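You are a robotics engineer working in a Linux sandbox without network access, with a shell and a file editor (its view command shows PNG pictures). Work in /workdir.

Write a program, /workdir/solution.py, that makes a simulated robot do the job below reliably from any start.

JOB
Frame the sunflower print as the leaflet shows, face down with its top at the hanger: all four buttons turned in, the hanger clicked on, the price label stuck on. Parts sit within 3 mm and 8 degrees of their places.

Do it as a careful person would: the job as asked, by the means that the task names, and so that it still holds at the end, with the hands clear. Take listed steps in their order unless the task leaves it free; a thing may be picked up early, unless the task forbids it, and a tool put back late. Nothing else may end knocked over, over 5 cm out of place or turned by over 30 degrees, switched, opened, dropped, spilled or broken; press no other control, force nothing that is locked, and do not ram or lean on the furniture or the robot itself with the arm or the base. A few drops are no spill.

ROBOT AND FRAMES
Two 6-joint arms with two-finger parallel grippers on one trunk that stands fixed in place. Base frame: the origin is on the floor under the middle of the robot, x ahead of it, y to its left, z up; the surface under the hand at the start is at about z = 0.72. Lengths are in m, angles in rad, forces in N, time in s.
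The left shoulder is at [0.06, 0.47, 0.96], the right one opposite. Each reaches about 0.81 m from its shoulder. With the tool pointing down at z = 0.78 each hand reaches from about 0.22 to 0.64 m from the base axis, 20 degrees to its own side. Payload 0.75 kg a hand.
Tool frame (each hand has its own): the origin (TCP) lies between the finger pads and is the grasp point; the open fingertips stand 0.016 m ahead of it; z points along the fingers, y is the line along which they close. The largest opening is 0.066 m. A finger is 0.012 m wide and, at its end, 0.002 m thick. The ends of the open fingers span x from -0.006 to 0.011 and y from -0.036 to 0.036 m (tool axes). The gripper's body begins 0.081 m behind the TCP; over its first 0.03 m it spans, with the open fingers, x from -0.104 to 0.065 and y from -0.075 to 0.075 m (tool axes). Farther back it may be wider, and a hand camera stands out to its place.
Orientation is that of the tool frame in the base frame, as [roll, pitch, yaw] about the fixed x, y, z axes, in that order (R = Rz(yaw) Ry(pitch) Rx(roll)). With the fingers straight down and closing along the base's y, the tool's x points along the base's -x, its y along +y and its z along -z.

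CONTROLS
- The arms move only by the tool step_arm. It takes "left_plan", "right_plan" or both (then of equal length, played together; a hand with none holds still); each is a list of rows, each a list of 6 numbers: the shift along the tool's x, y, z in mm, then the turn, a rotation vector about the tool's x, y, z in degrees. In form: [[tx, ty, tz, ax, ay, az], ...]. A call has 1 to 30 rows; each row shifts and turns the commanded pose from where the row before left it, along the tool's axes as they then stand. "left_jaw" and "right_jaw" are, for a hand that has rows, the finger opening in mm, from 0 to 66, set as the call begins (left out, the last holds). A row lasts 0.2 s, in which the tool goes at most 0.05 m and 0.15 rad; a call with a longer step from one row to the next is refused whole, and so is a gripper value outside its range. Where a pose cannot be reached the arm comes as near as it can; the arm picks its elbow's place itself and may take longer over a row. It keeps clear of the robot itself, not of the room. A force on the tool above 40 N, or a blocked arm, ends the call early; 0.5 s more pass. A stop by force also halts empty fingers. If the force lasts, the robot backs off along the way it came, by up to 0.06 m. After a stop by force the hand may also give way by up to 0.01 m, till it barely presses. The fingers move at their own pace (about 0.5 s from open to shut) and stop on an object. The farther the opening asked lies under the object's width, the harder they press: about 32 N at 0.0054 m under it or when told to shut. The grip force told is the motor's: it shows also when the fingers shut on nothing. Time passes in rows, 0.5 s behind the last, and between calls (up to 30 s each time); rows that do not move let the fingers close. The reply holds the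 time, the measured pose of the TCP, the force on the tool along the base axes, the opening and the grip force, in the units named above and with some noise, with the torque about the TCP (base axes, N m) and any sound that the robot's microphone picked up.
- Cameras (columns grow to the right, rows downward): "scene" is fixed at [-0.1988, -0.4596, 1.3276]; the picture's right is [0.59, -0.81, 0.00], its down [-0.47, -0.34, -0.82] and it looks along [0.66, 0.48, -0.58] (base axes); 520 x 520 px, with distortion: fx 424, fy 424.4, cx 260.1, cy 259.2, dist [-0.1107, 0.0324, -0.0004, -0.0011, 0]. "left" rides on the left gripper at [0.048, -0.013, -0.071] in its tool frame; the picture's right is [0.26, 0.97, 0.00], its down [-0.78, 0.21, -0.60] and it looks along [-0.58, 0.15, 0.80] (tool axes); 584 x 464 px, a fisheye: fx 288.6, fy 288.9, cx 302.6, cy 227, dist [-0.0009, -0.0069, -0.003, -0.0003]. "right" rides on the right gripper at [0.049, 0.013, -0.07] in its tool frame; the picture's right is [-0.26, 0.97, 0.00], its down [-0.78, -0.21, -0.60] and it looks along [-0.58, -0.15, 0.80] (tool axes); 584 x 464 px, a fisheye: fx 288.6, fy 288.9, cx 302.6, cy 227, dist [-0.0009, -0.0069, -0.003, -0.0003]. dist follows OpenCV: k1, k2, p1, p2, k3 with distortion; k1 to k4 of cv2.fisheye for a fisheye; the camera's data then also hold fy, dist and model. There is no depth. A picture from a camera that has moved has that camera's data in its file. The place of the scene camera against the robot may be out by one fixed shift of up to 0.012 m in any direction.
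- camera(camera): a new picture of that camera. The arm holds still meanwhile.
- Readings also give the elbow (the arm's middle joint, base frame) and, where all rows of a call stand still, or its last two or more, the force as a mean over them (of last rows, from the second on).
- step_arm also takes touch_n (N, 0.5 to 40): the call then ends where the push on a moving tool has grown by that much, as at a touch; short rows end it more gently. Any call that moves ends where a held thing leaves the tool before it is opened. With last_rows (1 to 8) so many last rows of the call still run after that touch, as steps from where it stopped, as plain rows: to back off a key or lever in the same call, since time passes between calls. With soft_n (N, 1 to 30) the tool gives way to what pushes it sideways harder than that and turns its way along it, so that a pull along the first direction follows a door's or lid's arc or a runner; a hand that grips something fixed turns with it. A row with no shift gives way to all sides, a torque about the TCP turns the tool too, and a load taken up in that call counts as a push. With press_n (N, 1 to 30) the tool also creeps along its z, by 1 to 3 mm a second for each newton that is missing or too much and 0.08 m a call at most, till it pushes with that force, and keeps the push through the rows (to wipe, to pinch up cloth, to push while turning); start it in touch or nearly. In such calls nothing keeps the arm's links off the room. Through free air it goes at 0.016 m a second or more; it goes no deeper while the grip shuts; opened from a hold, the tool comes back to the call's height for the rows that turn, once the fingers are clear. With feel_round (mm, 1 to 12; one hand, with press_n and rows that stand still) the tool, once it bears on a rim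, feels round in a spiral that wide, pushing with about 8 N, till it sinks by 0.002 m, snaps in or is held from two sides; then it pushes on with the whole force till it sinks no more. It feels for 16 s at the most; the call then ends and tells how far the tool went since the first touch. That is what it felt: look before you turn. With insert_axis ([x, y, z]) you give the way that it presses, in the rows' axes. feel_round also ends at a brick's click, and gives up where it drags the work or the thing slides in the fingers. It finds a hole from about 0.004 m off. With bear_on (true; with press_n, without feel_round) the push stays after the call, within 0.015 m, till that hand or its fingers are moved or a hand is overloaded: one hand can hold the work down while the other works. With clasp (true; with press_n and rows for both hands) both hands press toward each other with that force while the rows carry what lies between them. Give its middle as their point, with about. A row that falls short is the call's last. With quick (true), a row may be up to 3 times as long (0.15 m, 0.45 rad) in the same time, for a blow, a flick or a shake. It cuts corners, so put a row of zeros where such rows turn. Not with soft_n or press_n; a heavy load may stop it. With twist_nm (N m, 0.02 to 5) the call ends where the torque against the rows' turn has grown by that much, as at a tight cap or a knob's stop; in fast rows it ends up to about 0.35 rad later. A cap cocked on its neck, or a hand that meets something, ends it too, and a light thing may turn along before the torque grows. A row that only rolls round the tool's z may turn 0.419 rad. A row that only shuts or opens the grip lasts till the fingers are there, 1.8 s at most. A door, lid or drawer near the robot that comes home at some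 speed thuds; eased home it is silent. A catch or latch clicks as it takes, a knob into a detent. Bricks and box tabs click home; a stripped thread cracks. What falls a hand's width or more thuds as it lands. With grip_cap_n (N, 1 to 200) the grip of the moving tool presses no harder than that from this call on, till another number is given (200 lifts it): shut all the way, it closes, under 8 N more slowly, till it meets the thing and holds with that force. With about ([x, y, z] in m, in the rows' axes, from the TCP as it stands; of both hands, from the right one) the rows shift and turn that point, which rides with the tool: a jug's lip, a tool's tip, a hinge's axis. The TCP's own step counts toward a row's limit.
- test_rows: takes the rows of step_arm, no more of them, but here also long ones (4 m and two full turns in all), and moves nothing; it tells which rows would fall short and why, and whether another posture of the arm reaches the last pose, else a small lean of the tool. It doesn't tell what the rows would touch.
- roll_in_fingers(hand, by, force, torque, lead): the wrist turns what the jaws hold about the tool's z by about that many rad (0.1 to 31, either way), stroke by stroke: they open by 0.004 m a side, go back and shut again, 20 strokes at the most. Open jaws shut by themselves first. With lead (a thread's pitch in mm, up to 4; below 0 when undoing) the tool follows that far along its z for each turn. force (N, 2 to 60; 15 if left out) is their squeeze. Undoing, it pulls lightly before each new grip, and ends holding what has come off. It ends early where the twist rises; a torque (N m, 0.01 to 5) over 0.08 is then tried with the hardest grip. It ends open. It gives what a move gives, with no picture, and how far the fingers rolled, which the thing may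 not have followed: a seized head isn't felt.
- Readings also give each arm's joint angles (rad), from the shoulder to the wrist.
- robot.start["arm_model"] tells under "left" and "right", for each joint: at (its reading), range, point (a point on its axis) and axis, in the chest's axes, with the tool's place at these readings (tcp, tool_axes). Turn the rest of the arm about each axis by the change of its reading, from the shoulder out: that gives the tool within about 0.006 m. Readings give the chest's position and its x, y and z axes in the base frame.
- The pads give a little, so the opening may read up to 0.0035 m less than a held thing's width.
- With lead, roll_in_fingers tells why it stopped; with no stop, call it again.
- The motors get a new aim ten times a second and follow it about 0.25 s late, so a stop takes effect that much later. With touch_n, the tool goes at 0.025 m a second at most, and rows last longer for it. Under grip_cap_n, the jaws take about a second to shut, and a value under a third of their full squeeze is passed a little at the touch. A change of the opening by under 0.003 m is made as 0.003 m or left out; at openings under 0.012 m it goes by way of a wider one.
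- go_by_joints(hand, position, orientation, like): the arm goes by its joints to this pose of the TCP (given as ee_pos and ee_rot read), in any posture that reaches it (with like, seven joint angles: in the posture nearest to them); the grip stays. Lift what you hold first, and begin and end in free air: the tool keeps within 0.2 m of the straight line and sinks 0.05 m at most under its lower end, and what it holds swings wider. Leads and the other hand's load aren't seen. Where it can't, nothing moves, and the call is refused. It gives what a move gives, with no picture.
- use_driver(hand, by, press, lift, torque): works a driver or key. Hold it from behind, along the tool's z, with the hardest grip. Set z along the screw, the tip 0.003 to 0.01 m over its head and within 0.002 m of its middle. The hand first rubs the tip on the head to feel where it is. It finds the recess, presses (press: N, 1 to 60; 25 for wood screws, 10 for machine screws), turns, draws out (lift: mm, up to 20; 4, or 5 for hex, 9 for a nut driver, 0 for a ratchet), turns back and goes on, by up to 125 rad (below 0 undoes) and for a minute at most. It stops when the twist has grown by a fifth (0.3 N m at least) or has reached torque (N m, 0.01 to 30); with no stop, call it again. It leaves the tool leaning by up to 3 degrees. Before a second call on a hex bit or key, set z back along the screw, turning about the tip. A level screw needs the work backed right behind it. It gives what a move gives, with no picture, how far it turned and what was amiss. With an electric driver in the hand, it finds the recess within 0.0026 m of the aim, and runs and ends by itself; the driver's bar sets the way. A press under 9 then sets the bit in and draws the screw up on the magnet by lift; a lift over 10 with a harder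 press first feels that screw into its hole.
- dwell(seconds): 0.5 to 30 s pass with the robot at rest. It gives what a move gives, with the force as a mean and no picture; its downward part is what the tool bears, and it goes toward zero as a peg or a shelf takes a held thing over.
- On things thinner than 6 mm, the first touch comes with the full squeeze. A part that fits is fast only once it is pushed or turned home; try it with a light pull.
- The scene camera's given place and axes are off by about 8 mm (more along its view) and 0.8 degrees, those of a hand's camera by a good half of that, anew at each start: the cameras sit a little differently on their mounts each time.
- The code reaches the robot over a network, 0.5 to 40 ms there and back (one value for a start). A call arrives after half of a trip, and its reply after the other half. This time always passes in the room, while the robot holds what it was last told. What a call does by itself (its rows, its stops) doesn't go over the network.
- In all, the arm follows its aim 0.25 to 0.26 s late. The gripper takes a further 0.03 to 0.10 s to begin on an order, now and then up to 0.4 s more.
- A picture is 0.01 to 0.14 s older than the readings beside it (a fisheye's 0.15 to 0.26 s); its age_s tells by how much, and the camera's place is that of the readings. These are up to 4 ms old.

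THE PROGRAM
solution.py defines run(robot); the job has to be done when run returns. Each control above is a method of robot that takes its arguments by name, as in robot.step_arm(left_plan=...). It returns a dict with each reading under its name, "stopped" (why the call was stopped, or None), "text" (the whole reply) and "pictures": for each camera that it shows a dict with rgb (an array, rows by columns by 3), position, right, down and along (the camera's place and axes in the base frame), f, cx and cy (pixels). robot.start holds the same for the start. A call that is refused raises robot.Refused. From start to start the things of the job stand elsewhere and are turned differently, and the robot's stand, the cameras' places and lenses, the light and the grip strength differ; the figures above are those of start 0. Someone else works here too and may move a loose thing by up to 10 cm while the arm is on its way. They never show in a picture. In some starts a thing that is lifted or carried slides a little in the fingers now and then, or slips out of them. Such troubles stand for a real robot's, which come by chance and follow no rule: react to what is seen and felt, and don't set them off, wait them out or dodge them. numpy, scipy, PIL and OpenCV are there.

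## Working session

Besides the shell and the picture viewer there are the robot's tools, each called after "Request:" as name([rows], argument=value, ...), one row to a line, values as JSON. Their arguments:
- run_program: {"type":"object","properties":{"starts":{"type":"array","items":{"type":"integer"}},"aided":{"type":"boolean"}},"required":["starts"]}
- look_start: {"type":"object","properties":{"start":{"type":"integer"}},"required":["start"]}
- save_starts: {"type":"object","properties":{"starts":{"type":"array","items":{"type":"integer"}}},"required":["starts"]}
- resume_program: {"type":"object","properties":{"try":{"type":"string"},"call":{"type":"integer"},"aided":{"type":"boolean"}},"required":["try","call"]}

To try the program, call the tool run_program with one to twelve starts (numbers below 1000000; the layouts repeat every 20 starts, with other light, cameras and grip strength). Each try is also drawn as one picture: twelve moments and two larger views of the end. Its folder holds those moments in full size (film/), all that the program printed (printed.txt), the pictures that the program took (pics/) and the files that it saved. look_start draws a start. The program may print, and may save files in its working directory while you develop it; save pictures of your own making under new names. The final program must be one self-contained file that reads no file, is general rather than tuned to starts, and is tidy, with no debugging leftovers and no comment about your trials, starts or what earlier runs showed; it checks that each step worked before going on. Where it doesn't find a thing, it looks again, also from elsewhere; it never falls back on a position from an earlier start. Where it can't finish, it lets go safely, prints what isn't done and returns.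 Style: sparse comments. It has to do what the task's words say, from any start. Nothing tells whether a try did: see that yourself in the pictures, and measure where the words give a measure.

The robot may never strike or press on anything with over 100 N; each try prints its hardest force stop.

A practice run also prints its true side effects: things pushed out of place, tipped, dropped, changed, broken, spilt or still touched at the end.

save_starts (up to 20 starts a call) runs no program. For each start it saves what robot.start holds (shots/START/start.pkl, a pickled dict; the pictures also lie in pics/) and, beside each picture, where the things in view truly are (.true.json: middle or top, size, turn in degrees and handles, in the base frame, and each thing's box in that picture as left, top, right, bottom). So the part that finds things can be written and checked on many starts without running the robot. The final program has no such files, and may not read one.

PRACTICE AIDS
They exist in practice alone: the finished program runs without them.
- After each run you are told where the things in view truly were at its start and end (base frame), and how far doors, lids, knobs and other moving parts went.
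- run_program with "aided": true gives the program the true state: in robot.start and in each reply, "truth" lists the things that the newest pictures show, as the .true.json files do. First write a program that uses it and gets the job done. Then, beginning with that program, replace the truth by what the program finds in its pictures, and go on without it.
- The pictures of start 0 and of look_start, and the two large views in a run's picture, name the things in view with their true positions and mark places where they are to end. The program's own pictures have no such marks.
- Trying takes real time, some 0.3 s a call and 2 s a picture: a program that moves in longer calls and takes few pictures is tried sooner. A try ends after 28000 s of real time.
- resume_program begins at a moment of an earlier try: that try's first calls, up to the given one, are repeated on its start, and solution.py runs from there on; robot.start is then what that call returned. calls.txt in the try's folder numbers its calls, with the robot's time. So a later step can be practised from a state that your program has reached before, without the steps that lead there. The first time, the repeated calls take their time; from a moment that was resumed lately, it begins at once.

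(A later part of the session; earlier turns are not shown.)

```bash
cd /workdir && cat src/c_vision.py src/d_things.py
```

```text
# ---------------------------------------------------------------- seeing

WOOD = np.array([225.0, 188.0, 120.0])
SIGHT = unit((-0.24, 0.0, 1.0))
FINGER_LINES = MM * np.array([[(8.9, 0.01, 16.2), (-1.1, -0.21, 15.75)], [(-0.77, -0.35, 17.7), (-23.0, 5.83, -43.3)],
                              [(16.64, 20.18, -26.3), (7.74, 1.19, 17.7)]])


def camera_pose(picture):
    u, _, v = np.linalg.svd(np.c_[picture['right'], picture['down'], picture['along']])
    return pose(u @ v, picture['position'])


def sample(image, uv):
    flat_uv = uv.reshape(-1, uv.shape[-2], 2).astype(np.float32)
    out = cv2.remap(image, flat_uv, None, cv2.INTER_LINEAR, borderMode=cv2.BORDER_REPLICATE)
    return out.reshape(uv.shape[:-1] + image.shape[2:])


def ramp(value, low, high):
    return np.clip((value - low) / (high - low), 0, 1)


def strung(a, b, step=3 * MM, trim=0.04):
    """Points along an edge, and its direction at each."""
    s = np.linspace(trim, 1 - trim, max(int(length(b - a) / step), 3))[:, None]
    return a + s * (b - a), np.tile(unit(b - a), (len(s), 1))


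def shadowed(P, eye, solids):
    """Which points are hidden from the eye by upright blocks."""
    low, high = (np.array([part[k, k, k] for part in solids]) for k in (0, 1))
    ray = np.where(np.abs(eye - P) < 1e-9, 1e-9, eye - P)[:, None]
    a, b = (low + 2e-4 - P[:, None]) / ray, (high - 2e-4 - P[:, None]) / ray
    enter, leave = np.minimum(a, b).max(2), np.maximum(a, b).min(2)
    return ((leave > np.maximum(enter, 0)) & (enter < 1)).any(1)


class View:
    """A picture from a hand's fisheye camera, with its colours set by those of the table."""

    def __init__(self, arm, picture):
        self.arm = arm
        self.focal = np.array([picture['f'], picture.get('fy', picture['f'])])
        self.centre = np.array([picture['cx'], picture['cy']])
        self.bend = np.r_[picture['dist'][3::-1], 1.0]
        self.raw = backward(arm.shoulder, camera_pose(picture) @ inv(arm.lens))
        self.gap = arm.gap
        self.rival = arm.other.solids()
        self.rgb = np.asarray(picture['rgb'], np.float32)
        self.place()
        smooth = cv2.GaussianBlur(self.rgb, (0, 0), 2) + 1
        r, g, b = np.moveaxis(np.log(smooth * arm.gain / WOOD), -1, 0)
        slack = 1 if arm.balanced else 2.2
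        wood = self.free & (np.abs(r - g) < 0.08 * slack) & (np.abs(b - g) < 0.16 * slack) & (smooth[..., 1] > 90)
        if wood.sum() > 5000:
            arm.gain, arm.balanced = WOOD / np.median(smooth[wood], axis=0), True
        self.rgb *= arm.gain.astype(np.float32)

    def place(self):
        arm = self.arm
        q = self.raw + arm.offset
        self.pose = forward(arm.shoulder, q) @ arm.mount
        rows, columns = self.rgb.shape[:2]
        mask = np.zeros((rows, columns), np.uint8)
        cv2.circle(mask, (columns // 2, rows // 2), columns // 2, 1, -1)
        mask[:4] = mask[-4:] = mask[:, :4] = mask[:, -4:] = 0
        own = [apply(arm.at(q), part) for part in hand_solids(self.gap)[:6]]
        for part in own + self.rival:
            P = apply(inv(self.pose), skin(part, 0.01))
            P = P[P[:, 2] > 0.2 * length(P)]
            if len(P) > 3:
                cv2.fillConvexPoly(mask, cv2.convexHull(self.pixels(P).round().astype(np.int32)), 0)
        self.free = cv2.erode(mask, np.ones((5, 5), np.uint8)) > 0

    def colours(self):
        """Brightness relative to the table, and the logarithms of red and blue over green."""
        r, g, b = np.moveaxis(cv2.GaussianBlur(self.rgb, (0, 0), 1) + 4, -1, 0)
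        return g / WOOD[1], np.log(r / g), np.log(b / g)

    def pixels(self, P):
        side = np.hypot(P[..., 0], P[..., 1]) + 1e-12
        angle = np.arctan2(side, P[..., 2])
        radius = angle * np.polyval(self.bend, np.minimum(angle ** 2, 2.5))
        return P[..., :2] * (radius / side)[..., None] * self.focal + self.centre

    def project(self, P):
        return self.pixels(apply(inv(self.pose), P))

    def sees(self, uv):
        return sample(self.free.astype(np.float32), uv) > 0.99

    def crossings(self, image, P, D, sign, reach):
        """Find the edges near the camera-frame points P, running along D, that brighten to the side given by sign."""
        uv = self.pixels(P)
        along = unit(self.pixels(P + D * MM) - uv)
        across = along[:, ::-1] * (1, -1)
        s = np.arange(-reach - 1.5, reach + 1.6, 0.5)
        line = uv[:, None] + s[:, None] * across[:, None]
        profile = sum(sample(image, line + k * along[:, None]) for k in (-1.2, 0, 1.2)) / 3
        rise = (profile[:, 4:] - profile[:, :-4]) * sign[:, None]
        peak = (rise[:, 1:-1] >= rise[:, :-2]) & (rise[:, 1:-1] > rise[:, 2:])
        worth = peak * np.sqrt(np.maximum(rise[:, 1:-1], 0)) * (1 - 0.4 * (s[3:-3] / reach) ** 2)
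        row, k = np.arange(len(uv)), worth.argmax(1)
        a, b, c = rise[row, k], rise[row, k + 1], rise[row, k + 2]
        at = s[k + 3] + 0.25 * np.clip((a - c) / np.minimum(a - 2 * b + c, -1e-6), -1, 1)
        return uv, across, at, b * (worth[row, k] > 0)

    def equations(self, image, T, P, D, sign, reach, faint):
        """Normal equations for a step of the camera-frame pose T toward the edges seen, and the share that fits."""
        C = apply(T, P)
        uv, across, at, rise = self.crossings(image, C, D @ T[:3, :3].T, sign, reach)
        slope = np.stack([((self.pixels(C + 1e-5 * e) - uv) * across).sum(1) for e in T[:3, :3].T], 1) / 1e-5
        J = np.c_[slope, np.cross(P, slope)]
        weight = ramp(rise, faint, 4 * faint) / (1 + (at / max(reach / 4, 0.5)) ** 2)
        return J.T @ (J * weight[:, None]), J.T @ (at * weight), (rise > faint) & (np.abs(at) < 1)

    def clues(self, thing, reach, blockers=()):
        T = inv(self.pose) @ thing.pose
        eye = inv(T)[:3, 3]
        P, D, sign = thing.edges(eye)
        if not len(P):
            return np.zeros((6, 6)), np.zeros(6), np.zeros(0, bool)
        keep = ~shadowed(P, eye, thing.solids) & self.sees(self.pixels(apply(T, P)))
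        for other in blockers:
            if other is not thing:
                B = inv(other.pose) @ thing.pose
                keep &= ~shadowed(apply(B, P), apply(B, eye), other.solids)
        if keep.sum() < 6:
            return np.zeros((6, 6)), np.zeros(6), np.zeros(0, bool)
        image = self.rgb @ np.float32(thing.shade(eye))
        return self.equations(image, T, P[keep], D[keep], sign[keep], reach, thing.faint)


def fit(thing, views, spread, reaches=(6, 4, 3, 2, 2), blockers=()):
    """Move the thing's pose onto its edges in the views. Returns the share of them that are seen where they belong."""
    start, prior = thing.pose, np.diag(np.asarray(spread, float) ** -2)
    for reach in np.repeat(reaches, 2):
        A, b, hits = zip(*(view.clues(thing, reach, blockers) for view in views))
        thing.firmness = sum(A) + prior
        thing.pose = nudge(thing.pose, np.linalg.solve(thing.firmness, sum(b) - prior @ change(start, thing.pose)))
    hits = np.concatenate(hits)
    return hits.sum() / max(len(hits), thing.least)


def fit_together(things, spreads, own, other, reaches=(10, 6, 4, 3, 2, 1.5)):
    """Fit things in the views of both hands. The other hand's camera is placed by what it sees."""
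    n, origin = len(things), things[0].pose
    starts, eye, drift = [thing.pose for thing in things], other.pose, np.zeros(6)
    prior = np.diag(np.concatenate([*spreads, np.repeat([3 * MM, 0.01], 3)]) ** -2)
    for reach in np.repeat(reaches, 2):
        A, hits = prior.copy(), [[] for _ in things]
        b = -prior @ np.concatenate([change(T, thing.pose) for T, thing in zip(starts, things)] + [drift])
        for (k, thing), view in itertools.product(enumerate(things), (own, other)):
            J = np.eye(6, 6 * n + 6, 6 * k)
            J[:, -6:] = adjoint(inv(thing.pose) @ origin) * (view is other)
            firmness, pull, hit = view.clues(thing, reach, things)
            A, b = A + J.T @ firmness @ J, b + J.T @ pull
            hits[k].extend(hit)
        steps = np.linalg.solve(A, b).reshape(-1, 6)
        for thing, step in zip(things, steps):
            thing.pose = nudge(thing.pose, step)
        drift += steps[-1]
        other.pose = origin @ inv(nudge(origin, drift)) @ eye
    return [sum(hit) / max(len(hit), thing.least) for hit, thing in zip(hits, things)]


def search(thing, views, centre, radius, yaws, grid=3 * MM, seen=0.25):
    """Best place on the table for the thing's pattern of coloured marks, and how well it scores from 0 to 1."""
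    P, weight = thing.marks()
    border = int(length(P[:, :2]).max() / grid) + 2
    nx, ny = (2 * int(r / grid) + 1 for r in np.broadcast_to(radius, 2))
    xs, ys = (c + grid * (np.arange(n + 2 * border) - border - n // 2) for c, n in zip(centre, (nx, ny)))
    tints = [np.dstack([thing.tint(view.colours()) * view.free, view.free]).astype(np.float32) for view in views]
    layers = {}
    for z in set(P[:, 2]):
        plane = np.stack(np.broadcast_arrays(xs[:, None], ys, TABLE + z), -1)
        layers[z] = sum(sample(tint, view.project(plane)) for tint, view in zip(tints, views))
    best = (-1.0, None)
    for yaw in yaws:
        cells = np.rint(apply(turn(Z * yaw), P)[:, :2] / grid).astype(int) + border
        sums = np.zeros((2, nx, ny, 2), np.float32)
        for (i, j), z, w in zip(cells, P[:, 2], weight):
            sums[int(w < 0)] += abs(w) * layers[z][i:i + nx, j:j + ny]
        enough = seen * len(views) * np.array([weight[weight > 0].sum(), -weight[weight < 0].sum()])
        share = sums[..., 0] / np.maximum(sums[..., 1], enough[:, None, None])
        score = cv2.GaussianBlur(share[0] - share[1], (3, 3), 0)
        i, j = np.unravel_index(score.argmax(), score.shape)
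        if score[i, j] > best[0]:
            best = (score[i, j], flat(xs[i + border], ys[j + border], yaw))
    return best


def finger_mount(arm, views):
    """Where the camera sits relative to the fingers, from their outline in the mean of several pictures."""
    view = views[-1]
    image = 16 * np.sqrt(np.mean([v.rgb.mean(2) for v in views], axis=0))
    lines = [strung(*((line + Y * view.gap / 2) * (1, s, 1)), step=1.5 * MM) + (-s,)
             for s in (1, -1) for line in FINGER_LINES]
    P, D = (np.concatenate([line[k] for line in lines]) for k in (0, 1))
    sign = np.concatenate([[line[2]] * len(line[0]) for line in lines])
    start = inv(shift(-2 * MM, 0, 2 * MM) @ arm.lens)
    steps = MM * np.array(list(itertools.product(np.arange(-10.5, 11, 1.5), range(-11, 12), np.arange(-10.5, 11, 1.5))))
    C = apply(start, P[::3] + steps[:, None])
    uv = view.pixels(C)
    across = unit(view.pixels(C + D[::3] @ start[:3, :3].T * MM) - uv)[..., ::-1] * (1, -1) * sign[::3, None]
    smooth = cv2.GaussianBlur(image, (0, 0), 1.5)
    contrast = np.sqrt(np.maximum(sample(smooth, uv + 2.5 * across) - sample(smooth, uv - 2.5 * across), 0))
    T = start @ shift(*steps[contrast.mean(1).argmax()])
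    prior = np.diag(np.repeat([5 * MM, 0.1 * DEG], 3) ** -2)
    for reach in (6, 6, 4, 3, 2, 2):
        A, b, hits = view.equations(image, T, P, D, sign, reach, 6)
        T = nudge(T, np.linalg.solve(A + prior, b - prior @ change(start, T)))
    return inv(T), hits.mean()


def calibrate(arms, sightings, places):
    """Joint offsets, camera mounts and the frame's places that best explain the sightings of the frame."""
    spread = np.r_[[0.02] * 6, [5 * MM] * 3, [5 * MM] * 3]
    spread = np.r_[spread, spread, np.tile([0.1, 0.1, 0.3], len(places))]
    slack = np.diag(np.repeat([0.4 * MM, 1.5 * MM], 3) ** 2)
    roots = [np.linalg.cholesky(np.linalg.inv(slack + np.linalg.inv(firmness))).T for *_, firmness in sightings]

    def unpack(x):
        return ({arm: (x[12 * k:12 * k + 6], nudge(arm.lens, x[12 * k + 6:12 * k + 12])) for k, arm in enumerate(arms)},
                [T @ flat(*step, z=0) for T, step in zip(places, x[24:].reshape(-1, 3))])

    def errors(x):
        model, frames = unpack(x)
        out = [root @ change(seen, inv(forward(arm.shoulder, raw + model[arm][0]) @ model[arm][1]) @ frames[k])
               for root, (arm, raw, k, seen, _) in zip(roots, sightings)]
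        for arm in arms:
            if arm.outline is not None:
                out.append(change(np.eye(4), model[arm][1] @ inv(arm.outline)) / np.repeat([1 * MM, 6 * MM], 3))
        return np.array(out)

    x = np.zeros(len(spread))
    for k in range(6):
        e = errors(x)
        J = np.stack([(errors(x + 1e-6 * d) - e) / 1e-6 for d in np.eye(len(x))], -1)
        weight = 1 / np.sqrt(1 + (length(e)[:, None] / 5) ** 2 * (k > 1))
        J, e = (J * weight[..., None]).reshape(-1, len(x)), (e * weight).ravel()
        x -= np.linalg.solve(J.T @ J + np.diag(spread ** -2), J.T @ e + x * spread ** -2)
    model, frames = unpack(x)
    for arm in arms:
        arm.offset, arm.mount = model[arm]
        if arm.outline is not None:
            arm.fingers = arm.mount @ inv(arm.outline)
    return frames, length(errors(x))


# ---------------------------------------------------------------- the things

def corners(width, height, z, y=0.0):
    return MM * np.array([(sx * width / 2, y + sy * height / 2, z) for sx, sy in ((-1, -1), (1, -1), (1, 1), (-1, 1))])


def outline(points, step=3 * MM):
    """Points and directions round a polygon, which runs anticlockwise when seen from above."""
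    P, D = zip(*(strung(a, b, step) for a, b in zip(points, np.roll(points, -1, axis=0))))
    return np.concatenate(P), np.concatenate(D)


def ring(outer, inner, z0, z1):
    (W, H), (w, h) = np.array(outer) / 2, np.array(inner) / 2
    return [block(-W, -w, -H, H, z0, z1), block(w, W, -H, H, z0, z1),
            block(-W, W, -H, -h, z0, z1), block(-W, W, h, H, z0, z1)]


def pattern(inside, around):
    inside, around = np.concatenate(inside), np.concatenate(around)
    return np.r_[inside, around].round(4), np.r_[np.ones(len(inside)), -np.ones(len(around))]


class Thing:
    """Something on the table: its pose, the blocks it is made of, and how it shows in a picture."""
    contrast, faint, least = (-1 / 3,) * 3, 8, 40

    def __init__(self, name, solids, T=None):
        self.name, self.solids, self.bulk = name, solids, solids
        self.pose, self.known = T, T is not None

    @property
    def centre(self):
        return self.pose[:3, 3]

    def stand(self, T):
        self.pose, self.known = T, True

    def shade(self, eye):
        """Weights of red, green and blue that make it brighter than what is around it."""
        return self.contrast


class Frame(Thing):
    OUTER, REBATE, WINDOW, TOP, LIP = (150.9, 201.0), (103.3, 153.15), (92.0, 141.9), 16.0, 5.7
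    least = 300
    PLATE = corners(48.3, 14.25, 16.2, -91.6)

    def __init__(self):
        Thing.__init__(self, 'frame', ring(self.OUTER, self.REBATE, 0, self.TOP)
                       + ring(self.OUTER, self.WINDOW, 0, self.LIP))
        self.bulk = [block(-76, 76, -101, 101, 0, 28)]
        self.filled = []

    @property
    def floor(self):
        """Height of what lies in the rebate."""
        return self.LIP * MM + sum(sheet.thickness for sheet in self.filled)

    def edges(self, eye):
        rims = [(corners(*self.OUTER, self.TOP), 0.2, -1, 0, 1), (corners(*self.OUTER, 0), 0, 1, -2, 0),
                (self.PLATE, 0, -1, 0, -1)]
        rims.append((corners(*self.REBATE, self.TOP), 0.0, -1, -0.2 - 0.1 * len(self.filled), 1))
        if not self.filled:
            rims += [(corners(*self.WINDOW, self.LIP), 0.0, -1, -0.7, 1), (corners(*self.WINDOW, 0), 0, -1, 0, -1)]
        found = []
        for points, above, outer_sign, below, inner_sign in rims:
            P, D = outline(points)
            outward = (unit(eye - P) * np.cross(D, Z)).sum(1)
            sign = outer_sign * (outward > above) + inner_sign * (outward <= below)
            found.append(np.c_[P, D, sign][sign != 0])
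        found = np.concatenate(found)
        return found[:, :3], found[:, 3:6], found[:, 6]

    def tint(self, colours):
        bright, red, blue = colours
        return ramp(bright, 0.68, 0.55) * ramp(blue - red, -0.3, -0.15)

    def marks(self):
        rail = outline(corners(127, 177, self.TOP), 0.008)[0]
        plate = (np.abs(rail[:, 0]) < 0.024) & (rail[:, 1] < 0)
        return pattern([rail[~plate]], [rail[plate], rail[plate], outline(corners(180, 230, self.TOP), 0.016)[0],
                                        outline(corners(66, 116, self.TOP), 0.01)[0]])


class Sheet(Thing):
    """Glass, mat, print or backing: x across, y toward the top, z out of the face."""
    SIZE = (102.0, 152.0)
    UPRIGHT = shift(z=82 * MM) @ turn(X * np.pi / 2)

    def __init__(self, name, thickness, contrast, tint, window=None):
        half = thickness / 2
        Thing.__init__(self, name, ring(self.SIZE, window, -half, half) if window else [block(-51, 51, -76, 76, -half, half)])
        self.thickness, self.contrast, self.tint, self.window = thickness * MM, contrast, tint, window
        self.holder = Thing(name + ' holder', [block(-62, 62, -34, 34, 0, 22)])
        self.least, self.faint = 180 if window else 100, 5

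    def stand(self, T):
        self.pose, self.holder.pose = T @ self.UPRIGHT, T
        self.known = self.holder.known = True

    def edges(self, eye):
        P, D = outline(corners(*self.SIZE, 0))
        if self.window:
            inner = outline(corners(*self.window, 0)[::-1])
            P, D = np.r_[P, inner[0]], np.r_[D, inner[1]]
        beside = ((eye - P) * np.cross(D, Z)).sum(1) > 0
        up, clear = np.sign(eye[2]), np.abs(unit(eye - P)[:, 2]) > 0.3
        P = P + np.outer(np.where(beside, -up, up) * self.thickness / 2, Z)
        return P[clear], D[clear], np.full(clear.sum(), up)

    def marks(self):
        def standing(xs, zs):
            return MM * np.array([(x, 0, z) for x in xs for z in zs])
        heights = (45, 70, 95, 120, 150)
        inside = [standing((-43, 43), heights), standing((-22, 0, 22), (150,))]
        around = [standing((-60, 60), heights), standing((-40, -13, 13, 40), (168,))]
        (around if self.window else inside).append(standing((-22, 22), (45, 70, 95, 120)))
        return pattern(inside, around)


class Print(Sheet):
    """Its face shows a picture within a white border."""

    def shade(self, eye):
        return (-1, 1, 0) if eye[2] > 0 else self.contrast

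    def edges(self, eye):
        if eye[2] < 0:
            return Sheet.edges(self, eye)
        P, D = outline(corners(94, 144, 1))
        clear = unit(eye - P)[:, 2] > 0.3
        return P[clear], D[clear], np.ones(clear.sum())


def glass_tint(colours):
    bright, red, blue = colours
    return ramp(red + 0.4 * blue, -0.07, -0.12) * ramp(blue, -0.08, -0.16) * ramp(blue, -0.75, -0.6) * ramp(bright, 0.4, 0.5)


def mat_tint(colours):
    bright, red, blue = colours
    return ramp(bright, 0.55, 0.68) * ramp(abs(red + 0.02), 0.14, 0.08) * ramp(abs(blue + 0.05), 0.16, 0.1)


def print_tint(colours):
    bright, red, blue = colours
    return ramp(bright, 0.2, 0.4) * np.maximum(ramp(red, -0.15, -0.25) * ramp(blue, -0.15, -0.05), ramp(blue, -0.8, -1.0))


def backing_tint(colours):
    bright, red, blue = colours
    return ramp(bright, 0.72, 0.6) * ramp(red, 0.22, 0.29) * ramp(blue, -0.75, -0.6)


class Feeder(Thing):
    """The label's feeder; the label lies on it, with its lower end past the front."""
    HEIGHT = 75.0

    def __init__(self):
        Thing.__init__(self, 'label feeder', [block(-60, 60, -59, 59, 0, self.HEIGHT)])

    def tint(self, colours):
        bright, red, blue = colours
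        return ramp(bright, 0.6, 0.8) * ramp(blue, -0.22, -0.14)

    def marks(self):
        return pattern([outline(corners(40, 65, self.HEIGHT, -45), 0.008)[0]],
                       [outline(corners(62, 87, self.HEIGHT, -45), 0.008)[0]])


class Leaflet(Thing):
    def __init__(self):
        Thing.__init__(self, 'leaflet', [block(-210, 210, -97 + 0.5 * z, 97, 0, z + 34) for z in range(0, 265, 33)])

    def tint(self, colours):
        bright, red, blue = colours
        return ramp(bright, 0.6, 0.75) * ramp(abs(red - 0.04), 0.1, 0.06) * ramp(abs(blue + 0.13), 0.14, 0.08)

    def marks(self):
        def face(xs, zs):
            return MM * np.array([(x, 0.5 * z - 97, z) for x in xs for z in zs])
        across = np.linspace(-200, 200, 15)
        return pattern([face(across, (8, 60, 120)), face((-200, 200), (30, 90, 150))],
                       [face(across, (0,)) - 0.012 * Y, face((-224, 224), (8, 30, 60, 90, 120, 150))])


def brass(colours):
    bright, red, blue = colours
    return ramp(blue + 0.5 * red, -0.5, -0.72) * ramp(red, 0.0, 0.1)


class Hanger(Thing):
    """x along its plate, z from the pegs toward the bridge."""
    ON_SIDE = shift(z=5 * MM) @ turn(X * np.pi / 2)
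    ON_BACK = shift(z=11 * MM) @ turn(X * np.pi)
    contrast, faint, least = (0.45, 0, -1), 5, 40

    def __init__(self):
        Thing.__init__(self, 'picture hanger', [block(-20, 20, -5, 5, 0, 1.5), block(-11, 11, -5, 5, 9.5, 11),
                                                block(-11, -9, -5, 5, 0, 11), block(9, 11, -5, 5, 0, 11)])
        self.bulk, self.tint = [block(-20, 20, -5, 5, -6, 11)], brass

    def edges(self, eye):
        found = []
        for part, axis, i, j in itertools.product(self.solids, range(3), (0, 1), (0, 1)):
            a, b = np.moveaxis(part, axis, 2)[i, j]
            faces = np.delete([Z, X, Y], axis, 0) * [[2 * i - 1], [2 * j - 1]]
            if np.prod(faces @ (eye - a)) < 0 and length(b - a) > 3 * MM:
                P, D = strung(a, b, MM, 0.1)
                left = unit(np.cross(eye - P, D))
                sign = -np.sign(left @ faces.sum(0))
                beside = P - 0.6 * MM * left * sign[:, None]
                clear = ~shadowed(beside + 0.05 * unit(P - eye), eye, self.solids)
                found.append(np.c_[P, D, sign][clear])
        found = np.concatenate(found)
        return found[:, :3], found[:, 3:6], found[:, 6]

    def marks(self):
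        plate = [(x, -0.7, z) for x in (-18, -14, -5, 5, 14, 18) for z in (4, 7)]
        bridge = [(x, y, z) for x, y in ((-10, -6), (-9, -10), (0, -10), (9, -10), (10, -6)) for z in (4, 7)]
        beside = MM * np.array([(x, y, 5) for x in (-19, 19) for y in (-9, -12)])
        return pattern([MM * np.array(plate + bridge)], [outline(corners(60, 40, 5, -4), 0.008)[0], beside])


class Label(Thing):
    """x across, y toward its red heading, z out of its face. Its lower third, the tab, may be bent up."""
    SIZE = (50.0, 75.0)
    ON_FEEDER = shift(0, -45 * MM, 75.3 * MM)
    CREASE, HEAD = -12.5 * MM * Y, 37.5 * MM * Y
    contrast, least, bend = (0.3, 0, 0.7), 50, 0.0

    def __init__(self):
        Thing.__init__(self, 'price label', [block(-25, 25, -37.5, 37.5, -0.2, -0.1)])

    def tab(self, bend):
        return about(self.CREASE, -X * bend)

    def edges(self, eye):
        P, D = outline(corners(*self.SIZE, 0), 2 * MM)
        P = np.where(P[:, 1:2] < self.CREASE[1], apply(self.tab(self.bend), P), P)
        clear = unit(eye - P)[:, 2] > 0.3
        return P[clear], D[clear], np.ones(clear.sum())
```

```bash
cd /workdir && cat src/e_job.py src/f_sheets.py
```

```text
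# ---------------------------------------------------------------- the job

FILLING = flat(0.41, 0, -90 * DEG)
FACING = np.arange(-150, -29, 6) * DEG
LOOSE = np.repeat([0.02, 0.1], 3)
SNUG = np.repeat([5 * MM, 0.02], 3)


class Job:
    def __init__(self, robot):
        self.robot, self.frame = robot, Frame()
        self.unseen = Thing('unseen part of the table', [block(150, 900, -600, 600, 0, 165),
                                                        block(620, 900, -330, 350, 0, 275)], flat(0, 0, 0))
        self.sheets = [Sheet('glass pane', 2, (-1, 1, 0), glass_tint),
                       Sheet('window mat', 2, (-0.3, 0, 1), mat_tint, (68, 114)),
                       Print('sunflower print', 2, (-0.5, 0, 1), print_tint),
                       Sheet('backing board', 3, (0.6, -1, 0), backing_tint)]
        self.hanger, self.label, self.feeder, self.leaflet = Hanger(), Label(), Feeder(), Leaflet()
        self.things = [self.frame, self.unseen, self.hanger, self.feeder, self.leaflet, *self.sheets]
        self.things += [sheet.holder for sheet in self.sheets]
        self.left, self.right = self.arms = [Arm(robot, side, self.things) for side in ('left', 'right')]
        self.left.other, self.right.other = self.right, self.left
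        self.sightings, self.places = [], []

    def park(self, arm):
        home = arm.joints(facing(-Z, Y, (0.3, 0.38 * arm.sign, 0.99)))
        if np.abs(arm.q - home).max() > 0.1:
            arm.travel(home)

    def sight_frame(self, view, radius, yaws):
        """Measure the frame from one view, for the calibration."""
        frame = self.frame
        score, guess = search(frame, [view], frame.centre, radius, yaws, 4 * MM)
        fits = []
        for half in (0, np.pi)[:1 + (np.ptp(yaws) > np.pi)]:
            frame.pose = guess @ turn(Z * half)
            fits.append((fit(frame, [view], LOOSE, (12, 8, 5, 3, 2, 1.5)), frame.pose, frame.firmness))
        share, frame.pose, frame.firmness = max(fits, key=lambda option: option[0])
        note('sight', view.arm.side, score, [round(f[0], 2) for f in fits], frame.centre)
        if score < 0.5 or share < 0.65 or not view.sees(view.project(apply(frame.pose, frame.PLATE))).any():
            return False
        self.sightings.append((view.arm, view.raw, max(len(self.places) - 1, 0), inv(view.pose) @ frame.pose,
                               frame.firmness))
        return True

    def recalibrate(self):
        self.places, errors = calibrate(self.arms, self.sightings, self.places)
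        self.frame.pose = self.places[-1]
        note('calibrated', errors.round(1))

    def survey(self):
        """Look at the frame from many sides with each hand, to learn the arms' errors."""
        frame, views = self.frame, []
        frame.pose = flat(0.43, 0, 0)
        for arm in self.arms:
            arm.sync()
        self.park(self.right)
        for arm in self.arms:
            own, good = [], 0
            for side, rise, roll in ((140, 65, 1), (95, 55, 2.4), (90, 75, 0), (175, 55, 0.8), (150, 75, -1),
                                     (120, 60, 1.5), (160, 60, 0), (110, 70, 0.5)):
                arm.travel(arm.vantage(frame.centre, side * DEG * arm.sign, rise * DEG, 0.28, -roll * arm.sign), OPEN)
                own.append(arm.look())
                yaws = yaw_of(frame.pose) + np.arange(-8, 9, 4) * DEG if good else np.arange(0, 360, 5) * DEG
                before = frame.pose
                if self.sight_frame(own[-1], 0.06 if good else 0.18, yaws):
                    good += 1
                    self.places = self.places or [flat(*frame.centre[:2], yaw_of(frame.pose))]
                    self.recalibrate()
                else:
                    frame.pose = before
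                if good == 5:
                    break
            if good < 3:
                raise Trouble('the frame was not found')
            arm.outline, share = finger_mount(arm, own)
            note('fingers', share, change(arm.lens, arm.outline) / MM)
            self.recalibrate()
            views += own + self.look_around(arm)
        for view in views:
            view.place()
        frame.known = True
        return views

    def look_around(self, arm):
        views = []
        for x, y, side, rise in ((0.5, 0.32, 175, 50), (0.55, 0.3, 140, 55), (0.34, 0.25, 170, 80)):
            arm.travel(arm.vantage(np.array([x, y * arm.sign, 0.76]), side * DEG * arm.sign, rise * DEG, 0.3), OPEN)
            views.append(arm.look())
        self.park(arm)
        return views

    def take_stock(self, things, views):
        for thing in things:
            score, T = search(thing, views, (0.52, 0), (0.3, 0.5), FACING, 5 * MM)
            note('stock', thing.name, score, T[:2, 3], yaw_of(T) / DEG)
            thing.stand(T)
        self.unseen.known = False


def best(options, what):
    """The option with the highest merit, which comes first in each; none will do whose merit is not above zero."""
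    merit, *choice = max(options, key=lambda option: option[0])
    note('best', what, merit)
    if merit <= 0:
        raise Trouble('%s is out of reach' % what)
    return choice


def overlook(job, arm, margin=0.02):
    frame = job.frame
    arm.travel(arm.vantage(apply(frame.pose, outline(corners(151, 150, 16, 25), 0.02)[0]),
                           yaw_of(frame.pose) + (90 + 70 * arm.sign) * DEG, 68 * DEG, 0.18, margin=margin), OPEN)


def spot_frame(job, view, radius=0.03, swing=12):
    """Measure the frame near where it was; tells whether it was seen."""
    frame, before = job.frame, job.frame.pose
    yaws = yaw_of(before) + np.arange(-swing, swing + 1, 4) * DEG
    score, frame.pose = search(frame, [view], frame.centre, radius, yaws, 3 * MM, 0.1)
    fits = []
    for guess in (before, frame.pose):
        frame.pose = guess
        fits.append((fit(frame, [view], SNUG, (12, 8, 5, 3, 2, 1.5)), frame.pose))
    share, frame.pose = max(fits, key=lambda option: option[0])
    note('frame', score, [round(float(f[0]), 2) for f in fits], frame.centre / MM, yaw_of(frame.pose) / DEG); keep(view, [frame])
    if score < 0.55 or share < 0.3:
        frame.pose = before
    return frame.pose is not before


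def find_frame(job, arm):
    for side, distance, radius, swing in ((160, 0.22, 0.05, 20), (140, 0.3, 0.14, 60), (100, 0.34, 0.2, 60)):
        edge = apply(job.frame.pose, outline(corners(151, 201, 16), 0.03)[0])
        arm.travel(arm.vantage(edge, side * DEG * arm.sign, 68 * DEG, distance), OPEN)
        if spot_frame(job, arm.look(), radius, swing):
            return
    raise Trouble('the frame was not found')


def check_frame(job, arm):
    if not spot_frame(job, arm.look()):
        raise Trouble('the frame is no longer where it was')


def move_frame(job, goal):
    """Take the empty frame by a side rail and slide it to the goal."""
    frame, options = job.frame, []
    for arm, x, y, lean, half in itertools.product(job.arms, (-63.5, 63.5), (-48, 48), (0, -20, 20), (1, -1)):
        hold = facing(heading(np.pi / 2, (lean - 90) * DEG), X * half, MM * np.array([x, y, 7.5])) @ shift(*-TIP)
        poses = [shift(z=h) @ T @ hold for T in (frame.pose, goal) for h in (0.06, 0)]
        options.append((arm.ease(poses, [frame], 0.045, margin=0.004) * (1 - abs(lean) / 100), arm, hold))
    arm, hold = best(options, 'the frame')
    job.park(arm.other)
    arm.travel(arm.joints(shift(z=0.06) @ frame.pose @ hold), OPEN)
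    check_frame(job, arm)
    for height in (0.022, 0):
        arm.line(shift(z=height) @ frame.pose @ hold, 0.008, 0.045)
        arm.settle(shift(z=height) @ frame.pose @ hold, within=MM, tries=5)
    arm.grip(0.015)
    note('rail', arm.gap)
    if arm.gap > 0.018:
        arm.line(shift(z=2 * MM) @ goal @ hold, free=False)
        frame.pose = goal
    arm.grip(0.045)
    arm.line(shift(z=0.06) @ arm.pose)
    find_frame(job, arm)
    job.park(arm)


def push_frame(job, goal):
    """Push the frame ahead and square with both fingertips on its near side."""
    frame, options = job.frame, []
    for arm, lean, half in itertools.product(job.arms, (0, 15), (1, -1)):
        hold = facing(heading(np.pi / 2, (lean - 90) * DEG), X * half, MM * np.array([0, -107, 9])) @ shift(*-TIP)
        poses = [shift(z=h) @ T @ shift(y=-0.01) @ hold for T in (frame.pose, goal) for h in (0.04, 0)]
        options.append((arm.ease(poses, [frame], OPEN, margin=0) * (1 + lean / 50), arm, hold))
    arm, hold = best(options, 'the frame')
    job.park(arm.other)
    arm.travel(arm.joints(shift(z=0.04) @ frame.pose @ shift(y=-0.01) @ hold), OPEN)
    check_frame(job, arm)
    arm.line(frame.pose @ shift(y=-0.01) @ hold, 0.006)
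    arm.through(between([arm.pose, frame.pose @ hold, goal @ hold], 0.004), free=False)
    frame.pose = goal
    arm.line(goal @ shift(0, -0.01, 0.04) @ hold)
    find_frame(job, arm)
    job.park(arm)


def square_frame(job):
    for _ in range(3):
        miss = change(FILLING, job.frame.pose)
        if length(miss[:2]) < 0.012 and abs(miss[5]) < 5 * DEG:
            return
        move_frame(job, FILLING)
    raise Trouble('the frame did not come to its working place')


def dab(job, spots, jaw, forces):
    """Press on spots of the frame with both fingertips, which stand apart along its width."""
    frame, options = job.frame, []
    for arm, lean, half in itertools.product(job.arms, (0, 15, 25, 35), (1, -1)):
        touch = turn(X * lean * DEG) @ facing(-Z, X * half)
        touch = touch @ shift(*-lowest(touch))
        poses = [frame.pose @ shift(*spot + Z * h) @ touch for spot in spots for h in (0.04, 0)]
        options.append((arm.ease(poses, [frame], jaw, margin=0) * (1 - lean / 50), arm, touch))
    arm, touch = best(options, 'the spot to press')
    job.park(arm.other)
    arm.travel(arm.joints(frame.pose @ shift(*spots[0] + Z * 0.04) @ touch), OPEN)
    check_frame(job, arm)
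    for spot in spots:
        above, down = (frame.pose @ shift(*spot + Z * h) @ touch for h in (8 * MM, -1.5 * MM))
        arm.line(above, 0.006, jaw)
        arm.settle(above, within=MM, tries=4)
        arm.line(down, 0.003, free=False)
        arm.press(forces)
        note('dab', ROBOT[0].prev[arm.side + '_ft_force'], change(down, arm.pose)[:3] / MM, arm.sounds)
        arm.line(above, 0.004, free=False)
    arm.line(shift(z=0.035) @ above)
    return arm


# ---------------------------------------------------------------- the four sheets

SLOPE, STEEP = 30 * DEG, 60 * DEG
BITE, CHUTE = 4 * MM, 38 * MM


def laying(frame, sheet, side=1, offset=(0, 0, 0), slope=SLOPE, roll=0.0):
    """The sheet's pose on the frame, raised about its far corner on that side from where it is to lie."""
    z = frame.floor
    corner = np.array([51 * MM * side, 76 * MM, z])
    return (shift(*offset) @ about(corner, Y * roll * side) @ about(corner, -X * slope)
            @ shift(z=z + sheet.thickness / 2) @ turn(X * np.pi))


def release(frame, grip, cant=30 * DEG):
    """Poses of the open hand in which a sheet's near edge slides down a corner of the lower finger and off its tip."""
    far = np.array([0, 76.3 * MM, frame.floor])
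    tip = TIP + Y * CHUTE / 2 * np.sign(grip[1, 2])

    def hand(slope, pitch, roll):
        edge = far + 0.152 * heading(-np.pi / 2, slope)
        return shift(*edge) @ turn(X * (np.pi - pitch)) @ shift(0, -76 * MM, -CHUTE / 2) @ inv(grip) @ about(tip, Z * roll)

    slopes = np.array([5, 25]) * DEG
    least = np.interp((frame.TOP + 5) * MM, [apply(hand(slope, STEEP, cant), tip)[2] for slope in slopes], slopes)
    way = [hand(*step) for step in np.linspace((SLOPE - CHUTE / 0.3, SLOPE, 0), (least, STEEP, cant), 14)]
    x, y, _ = apply(way[-1], tip)
    way.append(shift(-0.042 - x, -0.082 - y) @ way[-1])
    return [frame.pose @ T for T in way]


def find_sheet(job, sheet, arm):
    for rise, distance in ((40, 0.2), (50, 0.28), (60, 0.36)):
        front = sheet.pose[:3, 2]
        arm.travel(arm.vantage(apply(sheet.pose, outline(corners(*sheet.SIZE, 0), 0.03)[0]), np.arctan2(front[1], front[0]), rise * DEG, distance), OPEN)
        view = arm.look()
        before, fits = sheet.holder.pose, []
        for guess in (before, search(sheet, [view], sheet.centre, 0.12, FACING, 4 * MM, 0.7)[1]):
            sheet.stand(guess)
            share = fit(sheet, [view], [0.02, 0.004, 0.02, 0.02, 0.15, 0.02], (12, 8, 5, 3, 2), [sheet.holder])
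            fits.append((share, sheet.pose))
        share, sheet.pose = max(fits, key=lambda option: option[0])
        note('find', sheet.name, [round(f[0], 2) for f in fits], sheet.centre, yaw_of(sheet.pose) / DEG); tr(sheet.name)
        keep(view, [sheet])
        if share > 0.7:
            sheet.holder.pose = flat(*apply(sheet.pose, -82 * MM * Y)[:2], yaw_of(sheet.pose))
            return
        sheet.stand(before)
    raise Trouble('the %s was not found' % sheet.name)


def drawn_near(sheet, tip, drag=0.0):
    """The sheet's pose with its holder tipped and slid toward the robot."""
    return sheet.pose @ shift(z=drag * MM) @ about(MM * np.array([0, -82, 34]), X * tip * DEG)


def plan_grasp(job, sheet):
    """An arm and its way to the sheet's top edge. A sheet too far off is tipped into reach and stood up nearer,
    since it would jam in a tilted holder."""
    leans = [(tip, lean) for tip in range(0, 37, 3) for lean in range(0, 2 * tip + 1, 3)]
    options = []
    for arm, skew, half in itertools.product(job.arms, (0, 15, -15), (1, -1)):
        hold = shift(y=76 * MM - BITE) @ turn(Z * skew * DEG) @ facing(-Y, Z * half) @ shift(-TIP[0])

        def reached(poses):
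            return all(leeway(arm.joints(T)) > 0.02 for T in poses)

        def tipping(tip, lean):
            arc = [drawn_near(sheet, tip * s) @ about(76 * MM * Y, X * lean * DEG * (1 - s)) @ hold
                   for s in np.linspace(0, 1, tip // 2 + 1)]
            return [arc[0] @ shift(z=-0.05)] + arc

        def lifting(tip, drag):
            return [drawn_near(sheet, min(tip, 3), drag) @ shift(y=h) @ hold for h in (0, 0.035)]

        tip, lean = next((option for option in leans if reached(tipping(*option))), (None, None))
        drag = next((drag for drag in range(0, 150, 6) if tip is not None and reached(lifting(tip, drag))), None)
        if drag is None:
            continue
        slide = [drawn_near(sheet, *step) @ hold for step in np.linspace((tip, 0), (min(tip, 3), drag), 1 + drag // 5)]
        way = tipping(tip, lean), slide[1:], lifting(tip, drag)[1]
        lay = [job.frame.pose @ laying(job.frame, sheet, offset=Z * h) @ hold for h in (0.03, 0)]
        ease = min(arm.ease([*way[0][:2], slide[0], slide[-1], way[2]], [sheet], 0.04),
                   arm.ease(lay + release(job.frame, inv(hold))[::7], [job.frame, sheet], 0.02, margin=0))
        if ease > 0:
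            options.append((tip + drag / 4 + abs(skew) / 2 - 10 * ease, arm, hold, way, drag, (skew, half, tip, lean, drag)))
    if not options:
        raise Trouble('the %s is out of reach' % sheet.name)
    best = min(options, key=lambda option: option[0])
    note('plan', best[1].side, best[5])
    return best[1:5]


def take_sheet(job, sheet):
    find_sheet(job, sheet, job.left if sheet.centre[1] > 0 else job.right)
    arm, hold, ((above, *arc), slide, lifted), drag = plan_grasp(job, sheet)
    arm.travel(arm.joints(above), 0.04, 0.012)
    note('above', arm.settle(above, within=1.5 * MM) / MM)
    arm.line(arc[0])
    if len(arc) > 1:
        arm.through(arc[:1] * 2 + arc, 0.016)
    note('at', arm.settle(arc[-1], within=1.5 * MM, tries=4) / MM)
    arm.grip(0)
    note('gap', arm.gap / MM, change(arc[-1], arm.pose) / MM)
    if slide:
        arm.through(slide, free=False)
        keep(arm.look(), [sheet]); trh(sheet); tr(sheet.name)
    sheet.holder.pose, sheet.drawn = sheet.holder.pose @ shift(y=-drag * MM), drag * MM
    arm.line(lifted, 0.005, free=False)
    arm.load = (sheet, inv(hold))
    sheet.known = False
    keep(arm.look(), [sheet]); trh(sheet)
    return arm


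def put_back(job, sheet, arm):
    """Slide the empty holder back to where it stood, with the fingertips on its top."""
    holder, options = sheet.holder, []
    for half, lean in itertools.product((1, -1), (20, 30, 40, 50)):
        touch = shift(y=0.016, z=0.022) @ turn(X * lean * DEG) @ facing(-Z, X * half)
        touch = touch @ shift(*-lowest(touch))
        poses = [holder.pose @ shift(y=y, z=z) @ touch for y, z in
                 ((0, 0.04), (0, 0.006), (0.004, -0.004), (sheet.drawn, -0.004), (sheet.drawn - 0.01, 0.04))]
        options.append((arm.ease(poses, [holder], 0) - lean / 400, poses))
    above, start, down, there, away = max(options, key=lambda option: option[0])[1]
    arm.travel(arm.joints(above), 0)
    arm.line(start)
    arm.settle(start, within=1.5 * MM, tries=4)
    arm.through(between([start, down, there], 0.005), free=False)
    arm.line(away)
    holder.pose, sheet.drawn = holder.pose @ shift(y=sheet.drawn), 0.0
    keep(arm.look(), []); trh(sheet)


def watch(job, arm):
    """Measure the frame and the held sheet with both cameras."""
    frame, (sheet, grip) = job.frame, arm.load
    own, other = arm.look(), arm.other.look()
    sheet.pose = arm.pose @ grip
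    shares = fit_together([frame, sheet], [SNUG, [4 * MM, 4 * MM, 1.5 * MM, 0.02, 0.015, 0.05]],
                          own, other)
    arm.load = (sheet, inv(arm.pose) @ sheet.pose)
    note('watch', np.array(shares).round(2), (change(grip, arm.load[1]) / MM).round(1),
         'corners', (apply(inv(frame.pose) @ sheet.pose, corners(102, 152, sheet.thickness / 2 / MM)[:2]) / MM).round(1).tolist(),
         'frame', (frame.centre / MM).round(1), yaw_of(frame.pose) / DEG)
    keep(own, [frame, sheet])
    keep(other, [frame, sheet])
    return min(shares)


def enter(job, arm, side):
    """Lower one far corner into the rebate, push it into the frame's corner, and bring the other one down."""
    frame, (sheet, _) = job.frame, arm.load
    depth = frame.TOP - frame.floor / MM
    sunk = 0.0 if frame.filled else 4.0
    roll = (depth - sunk + 4) / 102

    def hand(x, y, z, tilt=roll):
        return frame.pose @ laying(frame, sheet, side, MM * np.array([x * side, y, z]), roll=tilt) @ inv(arm.load[1])

    corner = MM * np.array([51 * side, -76, 0])
    for height, within in ((depth + 3, 1.2), (sunk + 0.5, 0.8)):
        goal = hand(-4, -6, height)
        arm.line(goal, 0.004)
        note('settle', arm.settle(goal, apply(arm.load[1], corner), within * MM) / MM)
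        watch(job, arm)
    way = [hand(*step) for step in np.linspace((-4, -6, sunk, roll), (2, 2, sunk, roll), 6)[1:]]
    way += [hand(*step) for step in np.linspace((2, 2, sunk, roll), (4.5, 4, sunk, 0), 7)[1:]]
    way += [hand(*step) for step in np.linspace((4.5, 4, sunk, 0), (4, 6, 0, 0), 3)[1:]]
    arm.through(way, free=False)
    watch(job, arm)


def let_down(job, arm):
    frame, (sheet, grip) = job.frame, arm.load
    *way, out = release(frame, grip)
    arm.load = None
    arm.grip(CHUTE)
    arm.through(way, free=False)
    arm.line(out, 0.003)
    arm.line(out @ shift(z=-0.06))


def inspect(job, sheet, arm, other):
    """How high the sheet's highest corner lies over its seat, from this arm's view and an earlier one."""
    frame = job.frame
    overlook(job, arm)
    own = arm.look()
    fit(frame, [own], np.repeat([0.01, 0.02], 3), (12, 8, 5))
    seat = laying(frame, sheet, slope=0)
    sheet.pose = frame.pose @ seat
    shares = fit_together([frame, sheet], [SNUG, np.repeat([5 * MM, 0.04], 3)], own, other)
    miss = apply(inv(frame.pose) @ sheet.pose, corners(*sheet.SIZE, 0)) - apply(seat, corners(*sheet.SIZE, 0))
    note('inspect', np.round(shares, 2), 'xy', (miss.mean(0)[:2] / MM).round(1), 'z', (miss[:, 2] / MM).round(1), 'frame', (frame.centre / MM).round(1))
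    keep(own, [frame, sheet]); keep(other, [frame, sheet]); tr(sheet.name, 'picture frame')
    return miss[:, 2].max()


def coax(job, sheet, arm, depth):
    """Stroke a sheet that rests on a rail toward the rebate with both fingertips."""
    frame = job.frame
    lying = inv(frame.pose) @ sheet.pose @ turn(X * np.pi)
    miss = lying[:3, 3] * (1, 1, 0)
    way = unit(lying[:3, 2] * (0.102, 0.152, 0) - miss)
    axis = np.eye(3)[np.abs(way).argmax()] * np.sign(way)
    spot = -axis * (0.042, 0.066, 0) + Z * sheet.thickness / 2
    options = []
    for half, lean in itertools.product((1, -1), (0, 20, -20)):
        touch = lying @ shift(*spot) @ turn(np.cross(axis, Z) * lean * DEG) @ facing(-Z, np.cross(Z, axis) * half)
        touch = touch @ shift(*-lowest(touch))
        home = shift(*-miss) @ about(lying[:3, 3], -Z * yaw_of(lying)) @ touch
        poses = [frame.pose @ shift(*way * ahead + Z * up) @ T for T, ahead, up in
                 ((touch, -0.005, 0.04), (touch, -0.005, 0.004), (touch, 0.005, -depth / 2), (home, 0.014, -depth), (home, 0.014, 0.04))]
        options.append((arm.ease(poses, [frame], 0.05, margin=0) - abs(lean) / 200, poses))
    above, start, *stroke, away = max(options, key=lambda option: option[0])[1]
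    arm.travel(arm.joints(above), 0.05)
    arm.line(start, 0.006)
    note('coax', way, arm.settle(start, within=MM) / MM)
    arm.through(between([start] + stroke, 0.0025), free=False)
    note('stroked', apply(inv(frame.pose) @ arm.pose, TIP) / MM, apply(inv(frame.pose) @ stroke[-1], TIP) / MM)
    arm.line(away)


def lay_sheet(job, sheet):
    frame = job.frame
    arm = take_sheet(job, sheet); tr(sheet.name)
    arm.travel(arm.joints(frame.pose @ laying(frame, sheet, offset=Z * 0.035) @ inv(arm.load[1])))
    sheet.pose, sheet.known = arm.pose @ arm.load[1], True
    overlook(job, arm.other, 0.03)
    watch(job, arm)
    enter(job, arm, 1 if frame.centre[1] > 0 else -1)
    let_down(job, arm)
    sheet.known, sheet.contrast = False, (0.5, 0.5, -0.4)
    for depth in (4.5, 6, 7, 7):
        other = arm.other.look()
        job.park(arm.other)
        if inspect(job, sheet, arm, other) < 3 * MM:
            break
        coax(job, sheet, arm, depth * MM)
        job.park(arm)
        overlook(job, arm.other)
    frame.filled.append(sheet)
    if sheet.drawn > 0.02:
        put_back(job, sheet, arm)
```

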